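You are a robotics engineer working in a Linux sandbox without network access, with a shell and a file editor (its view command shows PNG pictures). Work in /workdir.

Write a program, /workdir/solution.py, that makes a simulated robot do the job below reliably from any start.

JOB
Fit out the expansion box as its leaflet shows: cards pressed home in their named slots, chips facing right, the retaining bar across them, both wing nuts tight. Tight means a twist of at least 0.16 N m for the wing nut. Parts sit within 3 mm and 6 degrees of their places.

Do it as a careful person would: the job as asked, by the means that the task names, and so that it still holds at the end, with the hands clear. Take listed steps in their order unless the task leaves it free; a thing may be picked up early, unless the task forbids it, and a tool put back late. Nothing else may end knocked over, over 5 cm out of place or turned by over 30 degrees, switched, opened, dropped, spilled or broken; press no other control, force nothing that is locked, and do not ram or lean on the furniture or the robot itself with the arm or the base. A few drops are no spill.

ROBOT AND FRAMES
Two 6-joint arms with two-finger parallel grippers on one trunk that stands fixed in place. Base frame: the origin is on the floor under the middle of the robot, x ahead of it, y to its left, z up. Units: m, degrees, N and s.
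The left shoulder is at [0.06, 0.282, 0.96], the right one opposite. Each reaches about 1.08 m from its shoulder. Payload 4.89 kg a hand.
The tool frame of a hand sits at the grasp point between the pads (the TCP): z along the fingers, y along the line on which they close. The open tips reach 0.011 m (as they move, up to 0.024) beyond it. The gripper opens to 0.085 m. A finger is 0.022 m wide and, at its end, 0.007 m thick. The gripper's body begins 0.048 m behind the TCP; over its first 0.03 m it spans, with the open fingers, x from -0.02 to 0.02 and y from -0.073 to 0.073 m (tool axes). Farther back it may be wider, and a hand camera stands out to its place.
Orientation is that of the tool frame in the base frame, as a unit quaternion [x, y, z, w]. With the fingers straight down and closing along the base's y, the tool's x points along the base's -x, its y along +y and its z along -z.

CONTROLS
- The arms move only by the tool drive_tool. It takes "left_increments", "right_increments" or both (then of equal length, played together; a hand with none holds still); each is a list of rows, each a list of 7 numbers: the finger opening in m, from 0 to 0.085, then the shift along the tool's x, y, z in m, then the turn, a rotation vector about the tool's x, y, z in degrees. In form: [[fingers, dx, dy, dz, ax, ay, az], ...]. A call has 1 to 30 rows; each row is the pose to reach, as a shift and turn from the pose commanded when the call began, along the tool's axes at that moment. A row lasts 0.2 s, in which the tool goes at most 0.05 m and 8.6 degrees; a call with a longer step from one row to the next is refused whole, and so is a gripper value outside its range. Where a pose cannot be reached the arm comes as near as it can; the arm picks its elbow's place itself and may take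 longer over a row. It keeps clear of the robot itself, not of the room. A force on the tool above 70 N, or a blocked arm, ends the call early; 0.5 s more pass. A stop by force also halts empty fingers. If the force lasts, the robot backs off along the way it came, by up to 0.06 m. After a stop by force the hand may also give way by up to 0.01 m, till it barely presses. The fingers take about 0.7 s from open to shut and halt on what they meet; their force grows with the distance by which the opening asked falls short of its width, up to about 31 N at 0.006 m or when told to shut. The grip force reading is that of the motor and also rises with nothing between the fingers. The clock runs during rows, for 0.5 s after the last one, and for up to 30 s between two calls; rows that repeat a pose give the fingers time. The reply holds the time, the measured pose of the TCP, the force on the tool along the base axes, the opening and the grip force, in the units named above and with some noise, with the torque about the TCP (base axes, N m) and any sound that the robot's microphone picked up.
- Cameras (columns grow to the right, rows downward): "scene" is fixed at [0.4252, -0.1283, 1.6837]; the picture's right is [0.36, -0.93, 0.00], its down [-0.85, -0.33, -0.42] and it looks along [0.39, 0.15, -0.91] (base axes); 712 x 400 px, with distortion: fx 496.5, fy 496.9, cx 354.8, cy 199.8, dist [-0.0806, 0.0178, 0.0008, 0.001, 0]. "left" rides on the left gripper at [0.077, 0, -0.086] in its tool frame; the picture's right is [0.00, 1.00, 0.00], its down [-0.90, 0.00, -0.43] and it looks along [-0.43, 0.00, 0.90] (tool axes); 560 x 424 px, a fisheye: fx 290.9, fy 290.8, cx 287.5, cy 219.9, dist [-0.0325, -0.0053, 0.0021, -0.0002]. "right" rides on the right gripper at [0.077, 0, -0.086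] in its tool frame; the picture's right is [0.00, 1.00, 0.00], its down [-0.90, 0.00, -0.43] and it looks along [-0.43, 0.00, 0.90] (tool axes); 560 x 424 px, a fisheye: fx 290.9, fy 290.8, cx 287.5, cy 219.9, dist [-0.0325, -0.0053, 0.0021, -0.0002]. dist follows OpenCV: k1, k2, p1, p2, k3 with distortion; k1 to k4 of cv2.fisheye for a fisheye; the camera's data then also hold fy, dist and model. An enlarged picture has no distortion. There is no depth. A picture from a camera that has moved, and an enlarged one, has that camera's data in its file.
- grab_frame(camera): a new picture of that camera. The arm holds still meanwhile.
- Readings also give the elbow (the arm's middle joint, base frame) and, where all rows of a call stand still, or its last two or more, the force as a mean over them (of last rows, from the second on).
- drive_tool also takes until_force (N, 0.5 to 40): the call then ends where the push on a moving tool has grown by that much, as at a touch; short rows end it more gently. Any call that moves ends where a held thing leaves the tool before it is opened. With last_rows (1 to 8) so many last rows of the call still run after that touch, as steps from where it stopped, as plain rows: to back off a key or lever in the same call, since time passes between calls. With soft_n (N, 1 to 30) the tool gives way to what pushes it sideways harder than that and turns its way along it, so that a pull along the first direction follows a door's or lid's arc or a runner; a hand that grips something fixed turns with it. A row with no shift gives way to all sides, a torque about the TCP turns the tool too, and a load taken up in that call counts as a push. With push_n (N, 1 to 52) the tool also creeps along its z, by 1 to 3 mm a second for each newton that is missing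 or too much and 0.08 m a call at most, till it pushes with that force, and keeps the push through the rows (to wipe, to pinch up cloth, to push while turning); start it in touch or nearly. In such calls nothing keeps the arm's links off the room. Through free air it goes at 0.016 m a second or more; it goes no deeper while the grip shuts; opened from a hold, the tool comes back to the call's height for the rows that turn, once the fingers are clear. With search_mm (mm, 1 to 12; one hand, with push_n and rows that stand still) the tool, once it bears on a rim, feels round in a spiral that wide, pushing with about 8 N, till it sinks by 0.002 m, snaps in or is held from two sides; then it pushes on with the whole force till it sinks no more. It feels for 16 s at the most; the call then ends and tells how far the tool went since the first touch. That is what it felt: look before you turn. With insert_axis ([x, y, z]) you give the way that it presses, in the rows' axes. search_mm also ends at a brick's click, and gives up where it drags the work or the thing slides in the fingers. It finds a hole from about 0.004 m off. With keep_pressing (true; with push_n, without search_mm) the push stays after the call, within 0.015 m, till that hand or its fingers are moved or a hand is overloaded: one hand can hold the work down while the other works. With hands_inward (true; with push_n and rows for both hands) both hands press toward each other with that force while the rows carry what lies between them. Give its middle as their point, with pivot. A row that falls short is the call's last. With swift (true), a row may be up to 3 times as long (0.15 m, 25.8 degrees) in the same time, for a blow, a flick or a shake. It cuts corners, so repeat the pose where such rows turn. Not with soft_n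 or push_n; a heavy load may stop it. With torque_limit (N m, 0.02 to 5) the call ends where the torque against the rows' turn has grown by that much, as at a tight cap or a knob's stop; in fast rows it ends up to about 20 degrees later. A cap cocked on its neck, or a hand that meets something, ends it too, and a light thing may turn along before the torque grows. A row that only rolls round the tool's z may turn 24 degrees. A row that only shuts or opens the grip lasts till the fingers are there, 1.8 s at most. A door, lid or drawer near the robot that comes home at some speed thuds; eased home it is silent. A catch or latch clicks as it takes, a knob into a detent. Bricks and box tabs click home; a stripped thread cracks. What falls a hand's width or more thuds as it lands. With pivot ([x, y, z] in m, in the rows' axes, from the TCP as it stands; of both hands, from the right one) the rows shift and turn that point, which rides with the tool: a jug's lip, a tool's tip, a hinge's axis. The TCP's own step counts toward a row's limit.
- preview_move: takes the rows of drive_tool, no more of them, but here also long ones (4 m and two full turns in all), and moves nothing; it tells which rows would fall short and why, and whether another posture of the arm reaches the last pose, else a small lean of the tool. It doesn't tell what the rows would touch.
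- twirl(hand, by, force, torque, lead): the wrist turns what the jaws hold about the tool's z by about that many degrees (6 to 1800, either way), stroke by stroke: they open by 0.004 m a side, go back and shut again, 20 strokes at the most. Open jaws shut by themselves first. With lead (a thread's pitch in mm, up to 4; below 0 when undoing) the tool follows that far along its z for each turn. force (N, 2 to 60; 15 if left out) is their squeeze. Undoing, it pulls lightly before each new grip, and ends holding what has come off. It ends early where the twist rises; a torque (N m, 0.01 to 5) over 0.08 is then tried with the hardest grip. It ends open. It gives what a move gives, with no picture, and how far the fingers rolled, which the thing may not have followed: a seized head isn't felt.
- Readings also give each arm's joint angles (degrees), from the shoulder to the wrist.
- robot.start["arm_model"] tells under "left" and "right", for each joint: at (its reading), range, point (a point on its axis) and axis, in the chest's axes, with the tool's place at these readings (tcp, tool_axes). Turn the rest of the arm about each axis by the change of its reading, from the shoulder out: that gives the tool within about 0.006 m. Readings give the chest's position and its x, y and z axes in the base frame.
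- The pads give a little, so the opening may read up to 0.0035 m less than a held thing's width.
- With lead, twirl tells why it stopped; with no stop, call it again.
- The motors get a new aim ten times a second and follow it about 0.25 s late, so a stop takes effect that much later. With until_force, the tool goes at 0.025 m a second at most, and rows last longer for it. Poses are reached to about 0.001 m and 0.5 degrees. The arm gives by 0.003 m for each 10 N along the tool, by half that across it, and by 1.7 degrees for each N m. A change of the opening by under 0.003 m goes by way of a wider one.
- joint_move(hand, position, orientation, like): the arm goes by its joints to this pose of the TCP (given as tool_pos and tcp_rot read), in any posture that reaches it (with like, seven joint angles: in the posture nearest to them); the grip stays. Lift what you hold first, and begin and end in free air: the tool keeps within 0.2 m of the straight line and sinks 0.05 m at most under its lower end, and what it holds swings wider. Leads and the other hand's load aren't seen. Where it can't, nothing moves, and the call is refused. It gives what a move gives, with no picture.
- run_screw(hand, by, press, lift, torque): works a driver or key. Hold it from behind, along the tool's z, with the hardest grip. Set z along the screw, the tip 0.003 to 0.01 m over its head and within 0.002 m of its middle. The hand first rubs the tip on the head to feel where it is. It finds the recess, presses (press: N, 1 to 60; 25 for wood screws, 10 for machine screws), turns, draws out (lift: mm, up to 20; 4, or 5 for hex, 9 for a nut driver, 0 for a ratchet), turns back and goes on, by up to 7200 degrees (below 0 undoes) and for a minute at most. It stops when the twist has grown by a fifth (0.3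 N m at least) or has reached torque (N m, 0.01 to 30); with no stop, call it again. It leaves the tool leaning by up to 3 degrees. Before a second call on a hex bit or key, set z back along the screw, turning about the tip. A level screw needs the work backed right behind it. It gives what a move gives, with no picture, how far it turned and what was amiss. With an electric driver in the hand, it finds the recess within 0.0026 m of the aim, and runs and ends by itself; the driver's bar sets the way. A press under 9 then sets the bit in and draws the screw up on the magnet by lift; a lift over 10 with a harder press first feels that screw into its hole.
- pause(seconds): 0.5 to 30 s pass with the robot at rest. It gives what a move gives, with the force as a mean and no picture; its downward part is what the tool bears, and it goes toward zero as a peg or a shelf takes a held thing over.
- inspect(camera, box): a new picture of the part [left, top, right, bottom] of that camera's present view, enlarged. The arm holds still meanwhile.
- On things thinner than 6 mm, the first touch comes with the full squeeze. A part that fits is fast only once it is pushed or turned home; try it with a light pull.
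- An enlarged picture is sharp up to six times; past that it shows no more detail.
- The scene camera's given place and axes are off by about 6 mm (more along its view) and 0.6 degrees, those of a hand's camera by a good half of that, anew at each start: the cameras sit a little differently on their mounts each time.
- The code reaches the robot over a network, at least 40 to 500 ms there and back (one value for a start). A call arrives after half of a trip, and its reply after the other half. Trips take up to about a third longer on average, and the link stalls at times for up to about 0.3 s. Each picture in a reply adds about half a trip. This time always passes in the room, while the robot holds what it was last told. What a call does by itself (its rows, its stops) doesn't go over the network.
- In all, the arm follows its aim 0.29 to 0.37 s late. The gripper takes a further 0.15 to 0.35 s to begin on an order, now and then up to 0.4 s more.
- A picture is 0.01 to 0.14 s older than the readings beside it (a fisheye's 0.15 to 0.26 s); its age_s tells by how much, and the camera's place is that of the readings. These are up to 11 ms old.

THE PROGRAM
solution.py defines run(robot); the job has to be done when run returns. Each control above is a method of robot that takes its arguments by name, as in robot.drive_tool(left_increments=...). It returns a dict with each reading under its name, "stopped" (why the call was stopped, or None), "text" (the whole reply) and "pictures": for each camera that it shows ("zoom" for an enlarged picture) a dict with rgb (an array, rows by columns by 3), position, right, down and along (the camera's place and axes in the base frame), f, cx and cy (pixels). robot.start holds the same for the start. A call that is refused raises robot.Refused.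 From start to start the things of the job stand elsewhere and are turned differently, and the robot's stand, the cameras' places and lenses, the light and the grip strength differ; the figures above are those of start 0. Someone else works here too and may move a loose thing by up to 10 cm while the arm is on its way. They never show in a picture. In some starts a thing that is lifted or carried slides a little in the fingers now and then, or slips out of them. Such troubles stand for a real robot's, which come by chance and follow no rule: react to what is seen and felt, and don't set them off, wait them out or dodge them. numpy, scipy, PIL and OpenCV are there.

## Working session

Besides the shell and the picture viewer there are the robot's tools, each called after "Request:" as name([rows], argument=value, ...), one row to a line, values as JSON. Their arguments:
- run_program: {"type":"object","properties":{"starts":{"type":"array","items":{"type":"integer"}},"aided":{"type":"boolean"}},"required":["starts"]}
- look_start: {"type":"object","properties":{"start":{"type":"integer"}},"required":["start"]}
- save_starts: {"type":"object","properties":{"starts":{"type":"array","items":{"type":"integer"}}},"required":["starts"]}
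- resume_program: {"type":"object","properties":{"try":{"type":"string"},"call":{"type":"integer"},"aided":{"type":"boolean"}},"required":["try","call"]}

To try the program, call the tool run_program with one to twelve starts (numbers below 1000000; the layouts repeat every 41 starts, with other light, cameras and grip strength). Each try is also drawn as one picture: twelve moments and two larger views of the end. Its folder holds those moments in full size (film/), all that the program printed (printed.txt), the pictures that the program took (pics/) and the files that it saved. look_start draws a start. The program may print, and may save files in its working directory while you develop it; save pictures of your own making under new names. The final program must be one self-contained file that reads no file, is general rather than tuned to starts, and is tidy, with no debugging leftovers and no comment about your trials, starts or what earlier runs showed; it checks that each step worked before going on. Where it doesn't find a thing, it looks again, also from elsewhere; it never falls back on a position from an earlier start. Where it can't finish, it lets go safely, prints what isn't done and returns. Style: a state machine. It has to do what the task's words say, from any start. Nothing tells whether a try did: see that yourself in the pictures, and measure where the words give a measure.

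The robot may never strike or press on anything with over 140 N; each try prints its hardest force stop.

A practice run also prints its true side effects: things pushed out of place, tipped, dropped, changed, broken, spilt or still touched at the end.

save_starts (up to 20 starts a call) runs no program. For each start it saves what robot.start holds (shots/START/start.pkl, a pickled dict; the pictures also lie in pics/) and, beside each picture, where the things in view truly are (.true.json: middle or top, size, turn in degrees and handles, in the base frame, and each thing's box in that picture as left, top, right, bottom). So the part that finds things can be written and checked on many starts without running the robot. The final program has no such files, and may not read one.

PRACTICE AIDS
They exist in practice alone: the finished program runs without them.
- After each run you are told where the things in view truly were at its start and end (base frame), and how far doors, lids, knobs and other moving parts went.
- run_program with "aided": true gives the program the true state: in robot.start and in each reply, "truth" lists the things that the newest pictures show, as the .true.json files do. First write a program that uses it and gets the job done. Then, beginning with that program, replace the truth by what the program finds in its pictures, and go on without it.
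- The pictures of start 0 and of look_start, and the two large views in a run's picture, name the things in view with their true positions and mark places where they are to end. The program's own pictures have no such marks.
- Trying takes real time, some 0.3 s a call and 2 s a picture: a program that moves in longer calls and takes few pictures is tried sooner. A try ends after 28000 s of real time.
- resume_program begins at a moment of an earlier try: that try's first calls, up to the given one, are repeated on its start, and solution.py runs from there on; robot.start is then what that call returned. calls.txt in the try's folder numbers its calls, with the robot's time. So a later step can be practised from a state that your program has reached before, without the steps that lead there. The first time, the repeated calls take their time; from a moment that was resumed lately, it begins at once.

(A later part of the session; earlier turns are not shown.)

```bash
cd /workdir; ls runs/055_start230/ runs/055_start230/pics | head -80; cat dev/src/h_looks.py
```

```text
runs/055_start230/:
calls.txt
dev.txt
film
film.png
log.pkl
pics
printed.txt
solution.py

runs/055_start230/pics:
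000_left.json
000_left.png
000_right.json
000_right.png
000_scene.json
000_scene.png
006_left.json
006_left.png
011_left.json
011_left.png
015_left.json
015_left.png
018_left.json
018_left.png
022_zoom.json
022_zoom.png
026_zoom.json
026_zoom.png
030_zoom.json
030_zoom.png
034_zoom.json
034_zoom.png
038_zoom.json
038_zoom.png
042_zoom.json
042_zoom.png
048_zoom.json
048_zoom.png
052_zoom.json
052_zoom.png
055_zoom.json
055_zoom.png
060_zoom.json
060_zoom.png
063_zoom.json
063_zoom.png
067_zoom.json
067_zoom.png
071_zoom.json
071_zoom.png
075_zoom.json
075_zoom.png
078_zoom.json
078_zoom.png
082_zoom.json
082_zoom.png
085_zoom.json
085_zoom.png
089_zoom.json
089_zoom.png
093_zoom.json
093_zoom.png
096_zoom.json
096_zoom.png
100_zoom.json
100_zoom.png
103_zoom.json
103_zoom.png
108_zoom.json
108_zoom.png
112_zoom.json
112_zoom.png
115_zoom.json
115_zoom.png
119_zoom.json
119_zoom.png
122_zoom.json
122_zoom.png
126_zoom.json


# -------------------------------------------------------------------------------------- looking

CALIBRATION_VIEWS = ((0.26, 0, 0), (0.25, 70, 0), (0.27, 45, 25), (0.27, -45, 25), (0.25, -70, 0), (0.2, 0, -12))
CASTS = np.float32([(1 + warmth, 1, 1 - warmth) for warmth in (0, 0.05, -0.05, 0.1, -0.1)])
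BOX_RIM = corners([block(0.115, (-0.08, 0.063), RIM * np.ones(2))])


class Lookout(Workplace):
    """Finds and measures things with the hands' cameras."""

    def blockers(self, but=None):
        """Whatever may hide something from a camera, apart from the hands. The box comes first."""
        loads = [(arm.tool @ arm.held, arm.load.shape.solids) for arm in self.arms if arm.load and arm.load is not but]
        return [*self.standing(but), *self.backdrop, *loads]

    def box_near(self, point):
        """The box's pose, if a look at a point shows it under any of the colour casts that a camera may have."""
        arm = self.use(self.nearest_arm(point))
        self.look_at(arm, point, 0.5, lean=10)
        picture = arm.whole_view().lens
        options = [(*option, cast) for cast in CASTS for option in hunt_box(View(arm, picture, cast))]
        cost, place, cast = min(options, key=RANK, default=(1, None, 1))
        if cost < 0.48:
            arm.balance = arm.balance * cast
            return place

    def leaflet_views(self, arm, away):
        """Three pictures side by side of what is behind the box, the middle one first."""
        point = self.box[:3, 3] + 0.12 * UP + 0.1 * direction(heading(self.box[:3, 3]))
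        views = []
        for aside in (-0.06, 0, 0.06):
            self.look_at(arm, point, away, lean=30, aside=aside)
            views.append(arm.whole_view())
        return [views[1], views[0], views[2]]

    def fence_off(self, views):
        """Measures the leaflet and the wall, which is taken to begin at the table's back edge."""
        found = find_leaflet(views, self.box)
        if found is None:
            raise Trouble("the leaflet is not to be seen")
        leaflet, half, back, top = found
        board = (leaflet @ pose(turn=(-np.degrees(np.arctan2(back, top)), 0, 0)),
                 [block(half + 0.006, (-0.008, 0.03), (0, np.hypot(back, top) + 0.006))])
        self.wall = find_back_edge(views, leaflet, [board])
        if self.wall is None:
            self.wall = leaflet @ pose((0, back + 0.035, 0))
        self.backdrop = [board, (self.wall, [block(2, (0, 2), 1)])]

    def calibrate(self, arm):
        """Takes an arm into use; the first time, measures its camera's seat and colours on the box."""
        self.use(arm)
        if not arm.calibrated:
            views = []
            for away, turn, lean in CALIBRATION_VIEWS:
                self.look_at(arm, put(self.box, UP * RIM), away, turn, lean)
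                views.append(arm.view(put(self.box, BOX_RIM)))
            self.box = calibrate_camera(views, self.box, self.blockers()[1:])
            arm.balance, arm.calibrated = arm.balance * white_balance(views, self.box), True
        return arm

    def measure_box(self, arm):
        """Measures the box anew, from elsewhere if need be. Returns whether it still stands where it stood."""
        before, start = self.box, arm.aim
        for away in (None, 0.25, 0.4):
            if away:
                self.look_at(arm, put(self.box, UP * RIM), away)
            guesses = [place for _, place in hunt_box(arm.whole_view(), before)[:2]] if away else [self.box]
            for guess in guesses:
                guess = level((*guess[:2, 3], self.table), heading(guess[:3, 0]))
                place, share = locate([arm.view(put(guess, BOX_RIM))], BOX, guess, (0.006, 0.006, 0.0003, 0, 0, 2),
                                      self.blockers()[1:])
                moved = norm((place - before)[:3, 3])
                if share > BOX.trust * (0.8 if moved < 0.0015 else 1):
                    self.box = place
                    if away:
                        self.travel(arm, start)
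                    return moved < 0.005
        raise Trouble("the box is not to be seen")

    def measure(self, arm, part, guess, spread, more_views=()):
        """The part's pose, if the camera shows it near a guess."""
        model = part.model if tilt(guess) < 15 else part.shape.loose
        view = arm.view(put(guess, part.shape.points), max(0.01, *spread[:3]))
        for views, trust in [([*more_views, view], 0.85)] * len(more_views) + [([view], 1)]:
            place, share = locate(views, model, guess, spread, self.blockers(part))
            if share > trust * model.trust:
                return place

    def side_views(self, points):
        """The parked hand's view of points near the box, set right by the box in the same picture."""
        if norm((points.mean(0) - self.box[:3, 3])) > 0.25:
            return []
        view = self.arm.partner.view(np.vstack([put(self.box, BOX_RIM), points]))
        place, share = locate([view], BOX, self.box, (0.012, 0.012, 0.012, 0.4, 0.4, 0.4), self.blockers()[1:])
        view.tool = self.box @ inv(place) @ view.tool
        return [view] if share > BOX.trust else []

    def measure_held(self, arm, more_views=None):
        """Measures how the part sits in the fingers, and returns by how much that has changed.
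        A card shows its tilt only to the other hand's camera."""
        part, before = arm.load, arm.cargo()
        arm.come_to_rest()
        if more_views is None:
            more_views = self.side_views(put(arm.tool, before)) if part.shape is not NUT else []
        guess = arm.tool @ arm.held
        play = part.shape.play if tilt(guess) < 15 else (0.006, 0.006, 0.006, 6, 6, 6)
        for wider in (1, 2.5):
            seen = self.measure(arm, part, guess, np.multiply(play, wider), more_views)
            if seen is not None:
                arm.held = inv(arm.tool) @ seen
                return np.abs(arm.cargo() - before).max()
        arm.slipped = True
        raise Trouble(f"the {part.name} is not to be seen in the {arm.name} hand")

    def measure_offered(self, giver):
        """The same for a part between both hands. Held by a small patch, it may have swung far about that."""
        part, before = giver.load, giver.cargo()
        others = [giver.partner] * giver.partner.calibrated
        if not giver.grasp.firm:
            views = [arm.view(put(giver.tool, before), 0.04) for arm in (*others, giver)]
            hinge, fits = UP * (tip_depth(giver.width) - 0.004), []
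            for angle in range(-72, 73, 12):
                guess = giver.tool @ turned(giver.held, hinge, (0, angle, 0))
                place, share = locate(views, part.shape.loose, guess, (0.006, 0.004, 0.006, 5, 7, 5),
                                      self.blockers(part))
                fits.append((share - 0.08 * bool(angle), place))
            share, place = max(fits, key=RANK)
            if share > part.shape.loose.trust:
                giver.held = inv(giver.tool) @ place
        self.measure_held(giver, [arm.view(put(giver.tool, giver.cargo())) for arm in others])
        return np.abs(giver.cargo() - before).max()

    def search_points(self, part):
        """Where to look for a part: where it went missing or its like were seen, then along the table."""
        near = [part.lost] + [other.origin[:3, 3] for other in self.parts[::-1]
                              if other.shape is part.shape and other.origin is not None]
        along = self.wall[:3, 0] * (1 if part.shape is CARD else -1)
        points = [point for point in near if point is not None][:1]
        points += [self.box[:3, 3] + step * along for step in (0.27, 0, -0.27, 0.42, -0.42)]
        return [np.r_[point[:2], self.table + 0.02] for point in points]

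    def seen_in_box(self, arm, part, height):
        """The pose of a part, if it is in its place or within a height over it."""
        self.look_at(arm, put(self.box, part.seat[:3, 3]), 0.2)
        self.measure_box(arm)
        guess = shifted(self.box @ part.seat, UP * height / 2)
        if part.shape is NUT:
            return self.measure(arm, part, guess, (0.0015, 0.0015, height / 2, 6, 6, 90))
        views = [arm.view(put(guess, part.shape.points), 0.02)]
        if part.shape is BAR:
            self.look_across(arm, guess @ spin(90), 0.12, 0.23)
            spread = (height / 4, height / 4, height, 200 * height, 300 * height, 1)
            return self.measure(arm, part, guess, spread, views)
        views.append(self.face_view(arm, guess, 0.1))
        spread = (0.002, 0.001 + height / 6, 0.002 + height / 2, 250 * height, 1 + 60 * height, 1)
        return self.read_card(arm, part, guess, spread, views)

    def search(self, part):
        """Looks for a part from one place after another; any likely sight of it gets a closer look."""
        seat = put(self.box, part.seat[:3, 3])
        if part.lost is not None and norm((part.lost - seat)[:2]) < 0.03:
            place = self.seen_in_box(self.calibrate(self.nearest_arm(seat)), part, part.shape.entry + 0.004)
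            if place is not None:
                return place
        examined = []
        for point in self.search_points(part):
            arm = self.calibrate(self.nearest_arm(point))
            self.look_at(arm, point, 0.35)
            view = arm.view([point], 0.2)
            for sightings in (self.laid_out,) if part.lost is None else (self.fallen, self.laid_out):
                for examine, guess in sightings(view, part):
                    earlier = [spot for way, spot in examined if way == examine and norm(spot - guess[:3, 3]) < 0.02]
                    if self.is_free(part, guess) and len(earlier) < 1 + (part.lost is None):
                        examined.append((examine, guess[:3, 3]))
                        place = examine(self.calibrate(self.nearest_arm(guess[:3, 3])), part, guess)
                        if place is not None and self.is_free(part, place):
                            return place

    def is_free(self, part, place):
        """Whether a place is over the table and not that of another such part."""
        shape, (x, y, _) = part.shape, put(inv(self.wall), place[:3, 3])
        others = [other.pose for other in self.parts if other is not part and other.shape is shape]
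        return abs(x) < 0.62 and -0.5 < y < 0 and all(
            norm((other - place)[:3, 3]) > 0.012
            and distance(put(inv(other) @ place, [shape.middle]), shape.solids, 1) > 0.002
            for other in others if other is not None)

    def laid_out(self, view, part):
        """Sightings of a part that stands as it is laid out: each a way to examine it and a guess of its pose."""
        screens = [(self.box, [block(0.115, (-0.08, 0.063), (0, STUD_TOP + 0.02))]), *self.backdrop]
        if part.shape is NUT:
            options, examine = hunt_specks(view, self.table, screens), self.examine_nut
        elif part.shape is BAR:
            options, examine = hunt_bar(view, part.model, self.table, screens), self.examine_bar
        else:
            options, examine = hunt_card(view, part.model, self.table, screens)[:2], self.examine_card
        return [(examine, guess) for cost, guess in options if cost < 0.55]

    def fallen(self, view, part):
        """Sightings of a part that may lie anyhow, and the spots beneath where it went missing."""
        points = self.clue(view, part).blobs(part.shape.area)[:5]
        points.sort(key=lambda point: norm((point - part.lost)[:2]))
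        beneath = np.minimum(part.lost, (np.inf, np.inf, self.table + part.shape.radius / 2))
        sightings = [(self.examine_fallen, pose(point)) for point in [*points[:3], beneath]]
        x, y, _ = put(inv(self.box), part.lost)
        if part.shape is NUT and abs(x) < 0.14 and abs(y) < 0.04:
            on_bar = [(self.examine_nut, self.box @ pose((along, 0, BAR_HOME)))
                      for along in (x, x - 0.03, x + 0.03) if abs(along) < 0.12]
            sightings = on_bar[:1] + sightings[:-1] + on_bar[1:] + sightings[-1:]
        return sightings

    def clue(self, view, part):
        things = [*self.standing(part), (self.box, TUB_SOLIDS), (self.box, [block(2, 2, (-0.1, 0))])]
        lookalikes = [(self.box, BOX_SOLIDS), *self.backdrop] + [(self.box, TUB_SOLIDS)] * (part.colour == GREEN)
        if part.colour == STEEL:
            lookalikes = [(place, np.add(solids, block(0.003, 0.003, 0.002)))
                          for place, solids in [*things[:-1], *self.backdrop]
                          if solids is not HOLDER_SOLIDS and solids is not REST_SOLIDS]
        return Clue(view, part.colour, things, lookalikes)

    def examine_fallen(self, arm, part, guess):
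        shape, views = part.shape, []
        points, margin = guess[None, :3, 3], shape.radius + 0.025
        for stations in (((0, 0), (0, 0.09), (0, -0.09)), ((-30, 0.04), (20, -0.04))):
            for lean, aside in stations:
                self.look_at(arm, points.mean(0), 0.24, lean=lean, aside=aside)
                views.append(arm.view(points, margin))
            share, place = locate_loose([self.clue(view, part) for view in views], shape, points.mean(0),
                                        self.blockers(part), self.table)
            if share > shape.loose.trust:
                return place
            if share < (0.2 if shape is BAR else 0.35):
                break
            points, margin = put(place, corners(shape.solids)), 0.03

    def look_across(self, arm, place, aside, away):
        """Looks at a pose from so far along its x, on the arm's side of it if above 0."""
        toward = place[:3, 0] @ direction(heading(arm.shoulder - place[:3, 3]))
        self.look_at(arm, put(place, (np.copysign(1, toward) * aside - 0.06 * toward, 0, 0)), away)

    def face_view(self, arm, place, aside):
        """A view of an upright card from so far off its plane."""
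        self.look_across(arm, place, aside, 0.2)
        return arm.view(put(place, corners(CARD_SOLIDS)), 0.02)

    def examine_card(self, arm, card, guess):
        view = self.face_view(arm, guess, 0.08)
        options = [place for _, place in hunt_card(view, card.model, self.table, self.backdrop)]
        guess = next((place for place in options if norm((place - guess)[:3, 3]) < 0.04), guess)
        return self.read_card(arm, card, guess, (0.005, 0.006, 0.002, 3, 3, 4), [view])

    def read_card(self, arm, card, guess, spread, views):
        """The pose of an upright card, chips toward +x, or None. Adds views until it is clear where the chips are."""
        blockers = self.blockers(card)
        for aside in (None, -0.08, 0.14, -0.14):
            if aside:
                views.append(self.face_view(arm, guess, aside))
            place, share = locate(views, card.model, guess, spread, blockers)
            if share < card.model.trust:
                return None
            side = chip_side(views, place, blockers)
            if abs(side) > 0.5:
                return place @ spin(0 if side > 0 else 180)

    def examine_bar(self, arm, bar, guess):
        self.look_at(arm, guess[:3, 3], 0.25)
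        views, blockers = [arm.view(put(guess, corners(BAR_SOLIDS)), 0.015)], self.blockers(bar)
        place, share = locate(views, bar.model, guess, (0.012, 0.006, 0.002, 1, 2, 3), blockers)
        if share > 0.88 * bar.model.trust and bar_ends(views, bar.model, place, blockers) > 0.52:
            return place

    def examine_nut(self, arm, nut, guess):
        """The pose of an upright nut, or None. A second view tells how high it stands."""
        self.look_at(arm, guess[:3, 3], 0.22)
        views = [arm.view([guess[:3, 3]], 0.035)]
        guess = hunt_nut(views[0], nut.model, guess[:3, 3])[0][1]
        place, share = locate(views, nut.model, guess, (0.002, 0.002, 0.0005, 0, 0, 6))
        if share > nut.model.trust:
            self.look_at(arm, place[:3, 3], 0.22, aside=0.07 * arm.side)
            views.append(arm.view([place[:3, 3]], 0.035))
            place, share = locate(views, nut.model, place, (0.003, 0.003, 0.008, 0, 0, 3), self.blockers(nut))
        return place if share > nut.model.trust else None
```

```bash
cd /workdir; cat dev/src/j_job.py
```

```text
# -------------------------------------------------------------------------------------- the job

TIGHT = 0.24            # N m, measured at rest; the job asks for 0.16
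WING_PLAY = 28.0        # how far the wings lag behind the fingers that push them
NUDGES = [(0, 0), (0, 0), (0, 1), (0, -1), (1, 0), (-1, 0)]    # ways to shift the aim after so many misses
GATE = 0.15             # from the box's middle to a point just beyond its end
IN_PLACE = 0.0028
TRIES = 16


class Job(Planner):
    """The state machine. Each state is a method that returns the next one, or None at the end."""

    def __init__(self, robot):
        super().__init__(robot)
        self.setbacks = (Trouble, robot.Refused, ValueError, IndexError, cv2.error)
        self.first_views = [View(arm, arm.lens) for arm in self.arms]
        self.tries = 0
        self.intent = None      # the grasp to which a hand is on its way

    def run(self):
        """A step that fails, is refused or gets nothing useful out of its pictures leads to recover."""
        state = self.find_box
        while state:
            try:
                state = state()
            except self.setbacks as setback:
                print(setback)
                state = self.recover

    def find_box(self):
        sightings = sorted((option for view in self.first_views for option in hunt_box(view)[:1]), key=RANK)
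        points = [place[:3, 3] for _, place in sightings] + [0.75 * direction(yaw) for yaw in (0, 40, -40)]
        self.arm = self.nearest_arm(points[0])
        self.park(self.arm.partner)
        for point in points:
            self.box = self.box_near(np.r_[point[:2], TABLE_HEIGHT + RIM])
            if self.box is not None:
                return self.survey
        raise Trouble("the box is not to be found")

    def survey(self):
        self.park(self.arm.partner)
        views = self.leaflet_views(self.arm, 0.55 - 0.04 * (self.tries % 3))
        self.fence_off(views)
        for arm in (self.arm, self.arm.partner):
            if norm(self.box[:3, 3] - arm.shoulder) < 1.0:
                self.calibrate(arm)
        self.fence_off(views)
        return self.take_stock

    def take_stock(self):
        """Finds all parts before any is moved, so that the hands know what is in their way."""
        for part in self.parts:
            if part.origin is None or part.lost is not None:
                self.find(part)
        return self.find_part

    def find(self, part):
        part.pose = self.search(part)
        if part.pose is None:
            part.lost = self.search_points(part)[0] if part.lost is None else part.lost
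            return
        part.lost = None
        if part.origin is None:
            part.origin = part.pose
            if len(part.shape.stand) and abs(part.pose[2, 3] - self.table - part.shape.rest) < 0.003:
                self.stands.append((part.pose, part.shape.stand))

    def doubt(self, reason):
        """The part is to be looked for anew, and so are the loose parts close to it."""
        point = put(self.part.pose, self.part.shape.middle)
        for other in self.parts:
            if not other.seated and other.pose is not None and norm(put(other.pose, other.shape.middle) - point) < 0.05:
                other.lost = put(other.pose, other.shape.middle)
        self.part.pose = None
        return Trouble(f"the {self.part.name} {reason}")

    def next_part(self):
        self.part.seated, self.part.done, self.tries = True, True, 0
        print(f"the {self.part.name} is in place")
        left = [part for part in self.parts if not part.done]
        if left and left[0].shape is NUT:       # the far stud first, while the way along the bar is free
            store = self.search_points(left[0])[0]
            left.sort(key=lambda nut: -norm(put(self.box, nut.seat[:3, 3]) - store))
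        self.part = left[0] if left else None
        return self.find_part if left else self.finish

    def find_part(self):
        part = self.part
        if part.pose is None:
            self.find(part)
        if part.pose is None:
            self.tries += 2
            raise Trouble(f"the {part.name} is not to be found")
        for other in self.parts:        # a nut that has come down on the other free stud is to stay there
            if part.shape is other.shape is NUT and not other.done \
                    and norm((self.box @ other.seat - part.pose)[:3, 3]) < 0.012:
                part.name, part.seat, other.name, other.seat = other.name, other.seat, part.name, part.seat
        return self.check_others if part.shape is not NUT and self.offset() <= IN_PLACE else self.pick

    def take(self, arm, grasp, place):
        """From a little way off, slides the fingers round a part that has this pose, and grips it."""
        part, tool, start = self.part, place @ grasp.tool, arm.aim
        part.failed.append(grasp)
        arm.settle(backed(tool, APPROACH - 0.01), UP * tip_depth(grasp.opening))
        arrived = arm.feel((APPROACH - 0.01) * tool[:3, 2])
        if not arrived and put(inv(tool), arm.tool[:3, 3])[2] > -0.003:
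            arm.move(backed(arm.tool, 0.001), rest=1)
            arrived = True
        if arrived:
            arm.grip(0)
        leeway = 0.003 if grasp.width > 0.007 else 0.005
        if part.shape is NUT and not grasp.firm:
            leeway = grasp.width - 0.005
        if not arrived or abs(arm.width - grasp.width) > leeway:
            arm.grip(grasp.opening)
            arm.move(backed(arm.aim, APPROACH), start, step=0.015)
            return False
        if grasp.firm:
            part.failed.pop()
        arm.load, arm.grasp, arm.held, arm.slipped, self.intent = part, grasp, inv(grasp.tool), False, None
        return True

    def pick(self):
        part = self.part
        _, arm, grasp = self.choose_grasp(part, part.pose)
        if grasp is None:
            return self.shove
        self.intent = grasp
        self.travel(self.calibrate(arm), backed(part.pose @ grasp.tool, APPROACH), grasp.opening)
        seen = self.measure(arm, part, part.pose, sliding(part.pose, 0.0035, 6 if part.shape is NUT else 2))
        if seen is None:
            raise self.doubt("is not where it was")
        if not self.take(arm, grasp, seen):
            raise self.doubt("was not gripped")
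        part.pose = seen
        if part.shape is CARD and grasp.firm and self.offset() < 0.015 and part.misses % 4 < 3:
            return self.press_card
        if part.shape is NUT and self.offset() < 0.015:
            return self.try_thread
        arm.shift(UP * 0.024, step=0.008, rest=0)
        arm.shift(UP * (part.shape.lift - 0.024), step=0.025, rest=0)
        return self.carry

    def shove(self):
        """Pushes or drags a part that no hand can grasp a little way with the shut fingers."""
        part = self.part
        choice = self.choose_shove(part) if len(part.shoved) < 5 else None
        if choice is None:
            self.tries += 2
            raise self.doubt("lies where no hand can get at it")
        shove, arm, start, end = choice
        part.shoved.append(shove.shift / norm(shove.shift))
        self.travel(self.calibrate(arm), shifted(start, UP * 0.02), 0)
        arm.settle(shifted(start, UP * 0.02), UP * tip_depth(0))
        if not arm.feel(-UP * (0.026 if shove.pressed else 0.02), force=2.5, step=0.002):
            arm.move(shifted(arm.tool, UP * 0.0005))
        if arm.tool[2, 3] < start[2, 3] + (0.006 if shove.pressed else 0.003):
            if shove.pressed:
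                arm.shift(shove.shift, step=0.005, push_n=4)
            else:
                arm.feel((end - start)[:3, 3])
                arm.shift(-0.004 * part.shoved[-1])
            part.pose = shove.after
        arm.shift(UP * 0.04, step=0.015)
        raise self.doubt("had to be pushed free")

    def put_down(self):
        """Puts a nut on the table to take it anew, for this hand cannot set it on as it holds it."""
        arm, nut = self.arm, self.part
        self.tries += 1
        if self.tries > TRIES:
            return self.give_up
        arm.come_to_rest()
        seen = self.measure(arm, nut, arm.tool @ arm.held, (0.008, 0.004, 0.008, 12, 12, 12))
        if seen is not None:
            arm.held = inv(arm.tool) @ seen
        self.travel(arm, shifted(self.choose_spot(arm) @ inv(arm.held), UP * 0.02))
        arm.feel(-UP * 0.024, force=2.5, step=0.002)
        nut.go_missing(self.let_go(arm))
        return self.find_part

    def hand_over(self):
        """The other hand takes the part, for this one cannot set it in as it holds it."""
        giver, taker, part = self.arm, self.arm.partner, self.part
        self.tries += 1
        if self.tries > TRIES:
            return self.give_up
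        place, grasp = self.choose_meeting(giver)
        self.intent = grasp
        self.park(taker)
        self.travel(giver, place @ inv(giver.held))
        self.travel(taker, backed(place @ grasp.tool, 2 * APPROACH), grasp.opening)
        if self.measure_offered(giver) > 0.005:
            return self.hand_over
        if not self.take(taker, grasp, giver.tool @ giver.held):
            raise Trouble(f"the {taker.name} hand did not get hold of the {part.name}")
        giver.load, self.arm = None, taker
        giver.grip(giver.grasp.opening)
        giver.move(backed(giver.aim, 2 * APPROACH), step=0.015, rest=0)
        self.park(giver)
        return self.carry

    def carry(self):
        """Brings the part to just over its place, measuring both the box and the part as it is held."""
        arm, part = self.arm, self.part
        ease, seat = self.best_seat(arm, part, arm.hold(), self.obstacles())
        if ease == -np.inf:
            return self.put_down if part.shape is NUT else self.hand_over
        self.park(arm.partner)
        nudge = np.multiply(NUDGES[part.misses % len(NUDGES)], 0.0009)
        seat = pose((*nudge, 0)) @ inv(self.box) @ seat
        if part.shape is not NUT or not self.follow_bar(arm, seat):
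            over = shifted(self.box @ seat @ inv(arm.held), UP * (part.shape.entry + 0.02))
            self.travel(arm, self.raised(arm, over, arm.width, arm.cargo()))
        if not self.measure_box(arm):
            raise Trouble("the box has moved")
        for _ in range(4):
            steady = self.measure_held(arm) < 0.0012
            tool = shifted(self.box @ seat @ inv(arm.held), UP * (part.shape.entry + 0.005))
            nose = put(arm.held, UP * part.shape.solids[:, 0, 2].min())
            near = norm(put(tool, nose) - put(arm.tool, nose)) < 0.003
            if not near:
                arm.move(shifted(tool, UP * (arm.aim[2, 3] - tool[2, 3])), tool, step=0.015, rest=1)
            arm.settle(tool, nose)
            if near and steady:
                break
        return {CARD: self.press_card, BAR: self.lower_bar, NUT: self.start_nut}[part.shape]

    def follow_bar(self, arm, seat):
        """Brings a nut in from the nearer end of the box and low along the bar, not across the open tub.
        Returns whether that way is open."""
        x, y, _ = put(inv(self.box), (arm.aim @ arm.held)[:3, 3])
        first = x if abs(x) < GATE and abs(y) < 0.02 else np.copysign(GATE, x)
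        way = [self.box @ pose((along, 0, NUT.entry + 0.005)) @ seat
               for along in np.linspace(first - seat[0, 3], 0, 40)]
        if gap_to(self.standing(), np.vstack([put(place, NUT.points) for place in way]), 0.003) < 0.003 \
                or self.ease(arm, way @ inv(arm.held), arm.width, self.obstacles()) == -np.inf:
            return False
        self.travel(arm, self.raised(arm, way[0] @ inv(arm.held), arm.width, arm.cargo()))
        self.measure_held(arm)
        arm.move(way[0] @ inv(arm.held), way[-1] @ inv(arm.held), step=0.012)
        return True

    def height_left(self):
        """How far the held part still is above its place."""
        return (self.arm.tool @ self.arm.held - self.box @ self.part.seat)[2, 3]

    def missed(self, reason):
        self.part.misses += 1
        return Trouble(f"the {self.part.name} {reason}")

    def let_go(self, arm, extra=0.008):
        arm.load, place = None, arm.tool @ arm.held
        arm.grip(arm.width + extra)
        arm.shift(UP * 0.04, step=0.015)
        return place

    def press_card(self):
        arm, card, before = self.arm, self.part, self.fast
        arm.feel(UP * min(0.013 - self.height_left(), 0), force=10)
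        if self.height_left() > 0.03:
            raise self.missed("missed its guides")
        for force in (12, 12 + 4 * min(card.misses, 3)):
            arm.shift(-UP * (self.height_left() + 0.012), step=0.003, rest=1, until_force=force)
            if self.fast > before:
                break
        card.pose = self.let_go(arm)
        return self.check_seat

    def lower_bar(self):
        arm, bar = self.arm, self.part
        over_cards = put(arm.tool, hand_points(arm.width))[:, 2].min() - self.table - CARD_HOME
        if not arm.feel(UP * (0.002 - min(self.height_left(), over_cards)), step=0.003):
            arm.shift(UP * 0.001, rest=1)
        self.measure_held(arm)
        ends = put(arm.tool @ arm.held, [(x, 0, 0) for x in POST_X])[:, 2] - self.table - BAR_HOME
        if ends.max() > BAR.entry - 0.004:
            raise self.missed("missed a stud")
        bar.pose = self.let_go(arm)
        return self.check_seat

    def offset(self):
        """How far any corner of the part, as last seen, is from where it belongs."""
        part = self.part
        points = corners(part.shape.solids[:2])
        seats = [self.box @ part.seat @ spin(yaw) for yaw in part.shape.turns]
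        return min(norm(put(part.pose, points) - put(seat, points), axis=1).max() for seat in seats)

    def check_seat(self):
        seen = self.seen_in_box(self.arm, self.part, 0.008)
        if seen is None:
            self.part.go_missing(self.part.pose)
        else:
            self.part.pose = seen
        if seen is None or self.offset() > IN_PLACE:
            raise self.missed("does not sit in its place")
        return self.check_others

    def check_others(self):
        """A part that had to be fetched back may have dragged a card out; such a card has its turn again."""
        cards = [part for part in self.parts if part.done and part.shape is CARD]
        if self.part.strayed and cards:
            self.look_at(self.arm, put(self.box, UP * CARD_HOME), 0.22)
            view = self.arm.view(put(self.box, BOX_RIM))
            for card in cards:
                seat = self.box @ card.seat
                if locate([view], card.model, seat, (0.002, 0.002, 0.004, 2, 2, 1), self.blockers(card))[1] < 0.4:
                    print(f"the {card.name} is no longer in its place")
                    card.go_missing(seat)
        return self.push_home

    def press_on(self, card):
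        """Presses on a card's handle and lifts off in the same move, for a lingering touch can work it loose."""
        arm, tool = self.choose_press(card)
        way = [shifted(tool, UP * rise) for rise in np.linspace(0.012, -0.012, 9)]
        self.travel(self.calibrate(arm), way[0], 0)
        arm.settle(way[0], UP * tip_depth(0))
        arm.drive(way[1:] + way[:1], until_force=12, last_rows=1)

    def push_home(self):
        """While a snap is wanting, the shut fingers press on the cards in turn, the latest first."""
        cards = [part for part in self.parts[::-1] if part.shape is CARD and part.done]
        latest = [self.part] * (self.part.shape is CARD)
        for card in 2 * latest + 2 * (latest + cards):
            if self.fast < len(latest + cards):
                print(f"a card is not fast: pressing on the {card.name}")
                self.press_on(card)
        return self.next_part

    def start_nut(self):
        """Sets the nut on its stud and turns it onto the thread."""
        arm = self.arm
        arm.shift(-UP * 0.012, step=0.002, rest=0, until_force=2.5)
        arm.shift(-UP * 0.0012, rest=1)
        axis = (arm.tool @ arm.held)[:3, 3]
        arm.move(*(turned(arm.aim, axis, UP * yaw) for yaw in np.linspace(0, NUT.sweep[-1], 13)[1:]))
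        return self.try_thread

    def try_thread(self):
        """Makes sure with a light pull that the nut has taken its thread, and only then lets go."""
        arm, nut = self.arm, self.part
        arm.shift(UP * 0.004, step=0.002, rest=3)
        if arm.force[2] > -1.5:
            raise self.missed("did not take its thread")
        arm.shift(-UP * 0.003, rest=1)
        nut.pose = self.let_go(arm)
        nut.seated = True
        return self.run_nut_down

    def run_nut_down(self):
        """Pushes the wings round, half a turn at a stroke, until the nut bears and then is tight."""
        nut = self.part
        point = put(self.box, nut.seat[:3, 3]) + UP * 0.003
        options = [option for arm in self.arms for option in self.spinners(arm, point)]
        if not options:
            raise Trouble(f"no hand reaches the {nut.name}")
        arm = self.calibrate(max(options, key=RANK)[1])
        self.look_at(arm, point, 0.18)
        self.measure_box(arm)
        point = put(self.box, nut.seat[:3, 3]) + UP * 0.003
        seen = self.measure(arm, nut, level(point, heading(nut.pose[:3, 0])), (0.0015, 0.0015, 0.005, 0, 0, 90))
        if seen is None or norm((seen[:3, 3] - point)[:2]) > 0.003:
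            nut.go_missing(nut.pose)
            raise Trouble(f"the {nut.name} is not on its stud")
        nut.pose = seen
        middle = max(self.spinners(arm, point), key=RANK)[2]
        wings = heading(middle[:3, 0]) - heading(seen[:3, 0])
        roll = (wings + STROKE) % 180 - STROKE
        target = middle @ spin(roll)
        self.travel(arm, shifted(target, UP * 0.03), AROUND)
        arm.settle(shifted(target, UP * 0.03), UP * tip_depth(STRADDLE))
        if not arm.feel(-UP * 0.03):
            raise Trouble(f"the fingers met the {nut.name}")
        for _ in range(20):
            arm.grip(STRADDLE)
            if arm.width > STRADDLE + 0.004:
                raise Trouble(f"the fingers are askew on the {nut.name}")
            tight = arm.roll(STROKE - roll, torque_limit=0.12) and self.tighten(arm)
            arm.grip(AROUND)
            if tight:
                arm.shift(UP * 0.04)
                return self.push_home
            reached = turn_of(inv(middle) @ arm.aim)[2]
            roll = (reached - WING_PLAY + STROKE + 2) % 180 - STROKE - 2
            arm.roll(roll - reached, middle @ spin(roll))
        raise Trouble(f"the {nut.name} does not come tight")

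    def twist(self, arm):
        """The twist that the fingers put on the nut, once it has come to rest."""
        readings = []
        for seconds in (1.5, 0.5, 0.5, 0.5, 0.5):
            arm.wait(seconds)
            readings.append(-arm.moment @ arm.tool[:3, 2])
            if np.mean(readings) < TIGHT - 0.04:
                break
        return np.mean(readings)

    def tighten(self, arm):
        """Turns on in small steps while the nut bears. Returns whether it is tight."""
        for attempt in range(12):
            twist = self.twist(arm)
            if twist >= TIGHT:
                print(f"the {self.part.name} is tight at {twist:.2f} N m")
                return True
            step = np.clip((TIGHT - twist) * 80, 4, 12)
            if twist < 0.05 and attempt > 2 or arm.posture(arm.aim).roll + step > ROLL_RANGE:
                break
            arm.drive([arm.aim @ spin(step * share) for share in (0.25, 0.5, 0.75, 1)])
        return False

    def recover(self):
        self.tries += 1
        if self.tries > TRIES + 6:
            return None
        for arm in self.arms:
            arm.wait()
            if arm.load and arm.has_lost_hold():
                arm.load.go_missing(arm.tool @ arm.held)
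                arm.load = None
                arm.grip(0.02)
            if arm.trail and self.intent:
                self.part.failed += [self.intent] * 4
            arm.back_off()
        self.intent = None
        if self.tries > TRIES or self.part is None:
            return self.give_up
        if self.box is None:
            return self.find_box
        if not any(arm.calibrated for arm in self.arms):
            return self.survey
        if self.arm.load:
            return self.carry
        if self.part.seated:
            return self.run_nut_down
        return self.take_stock

    def give_up(self):
        """Puts down what is still in a hand: where it came from, or else on a free spot close by."""
        for arm in self.arms:
            if arm.load:
                self.park(arm.partner)
                back, low = arm.load.origin @ inv(arm.held), self.obstacles()
                if not arm.grasp.firm or self.ease(arm, [back], arm.width, low) == -np.inf:
                    middle = put(arm.aim @ arm.held, arm.load.shape.middle)
                    spot = min(self.free_spots(low), key=lambda point: norm(point - middle), default=middle)
                    back = shifted(arm.aim, spot - middle)
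                back = self.raised(arm, back, arm.width, arm.cargo())
                self.travel(arm, self.within_reach(arm, back, LEAST_SLACK, 0.012))
                arm.feel(-UP * (put(arm.aim, arm.cargo())[:, 2].min() - self.table + 0.005))
                self.let_go(arm)
        return self.finish

    def finish(self):
        for arm in self.arms:
            self.park(arm)


def run(robot):
    job = Job(robot)
    job.run()
    left = [part.name for part in job.parts if not part.done]
    if job.fast < sum(part.done for part in job.parts if part.shape is CARD):
        left.append("pressing every card home")
    print("not done: " + ", ".join(left) if left else "the expansion box is fitted out")
```

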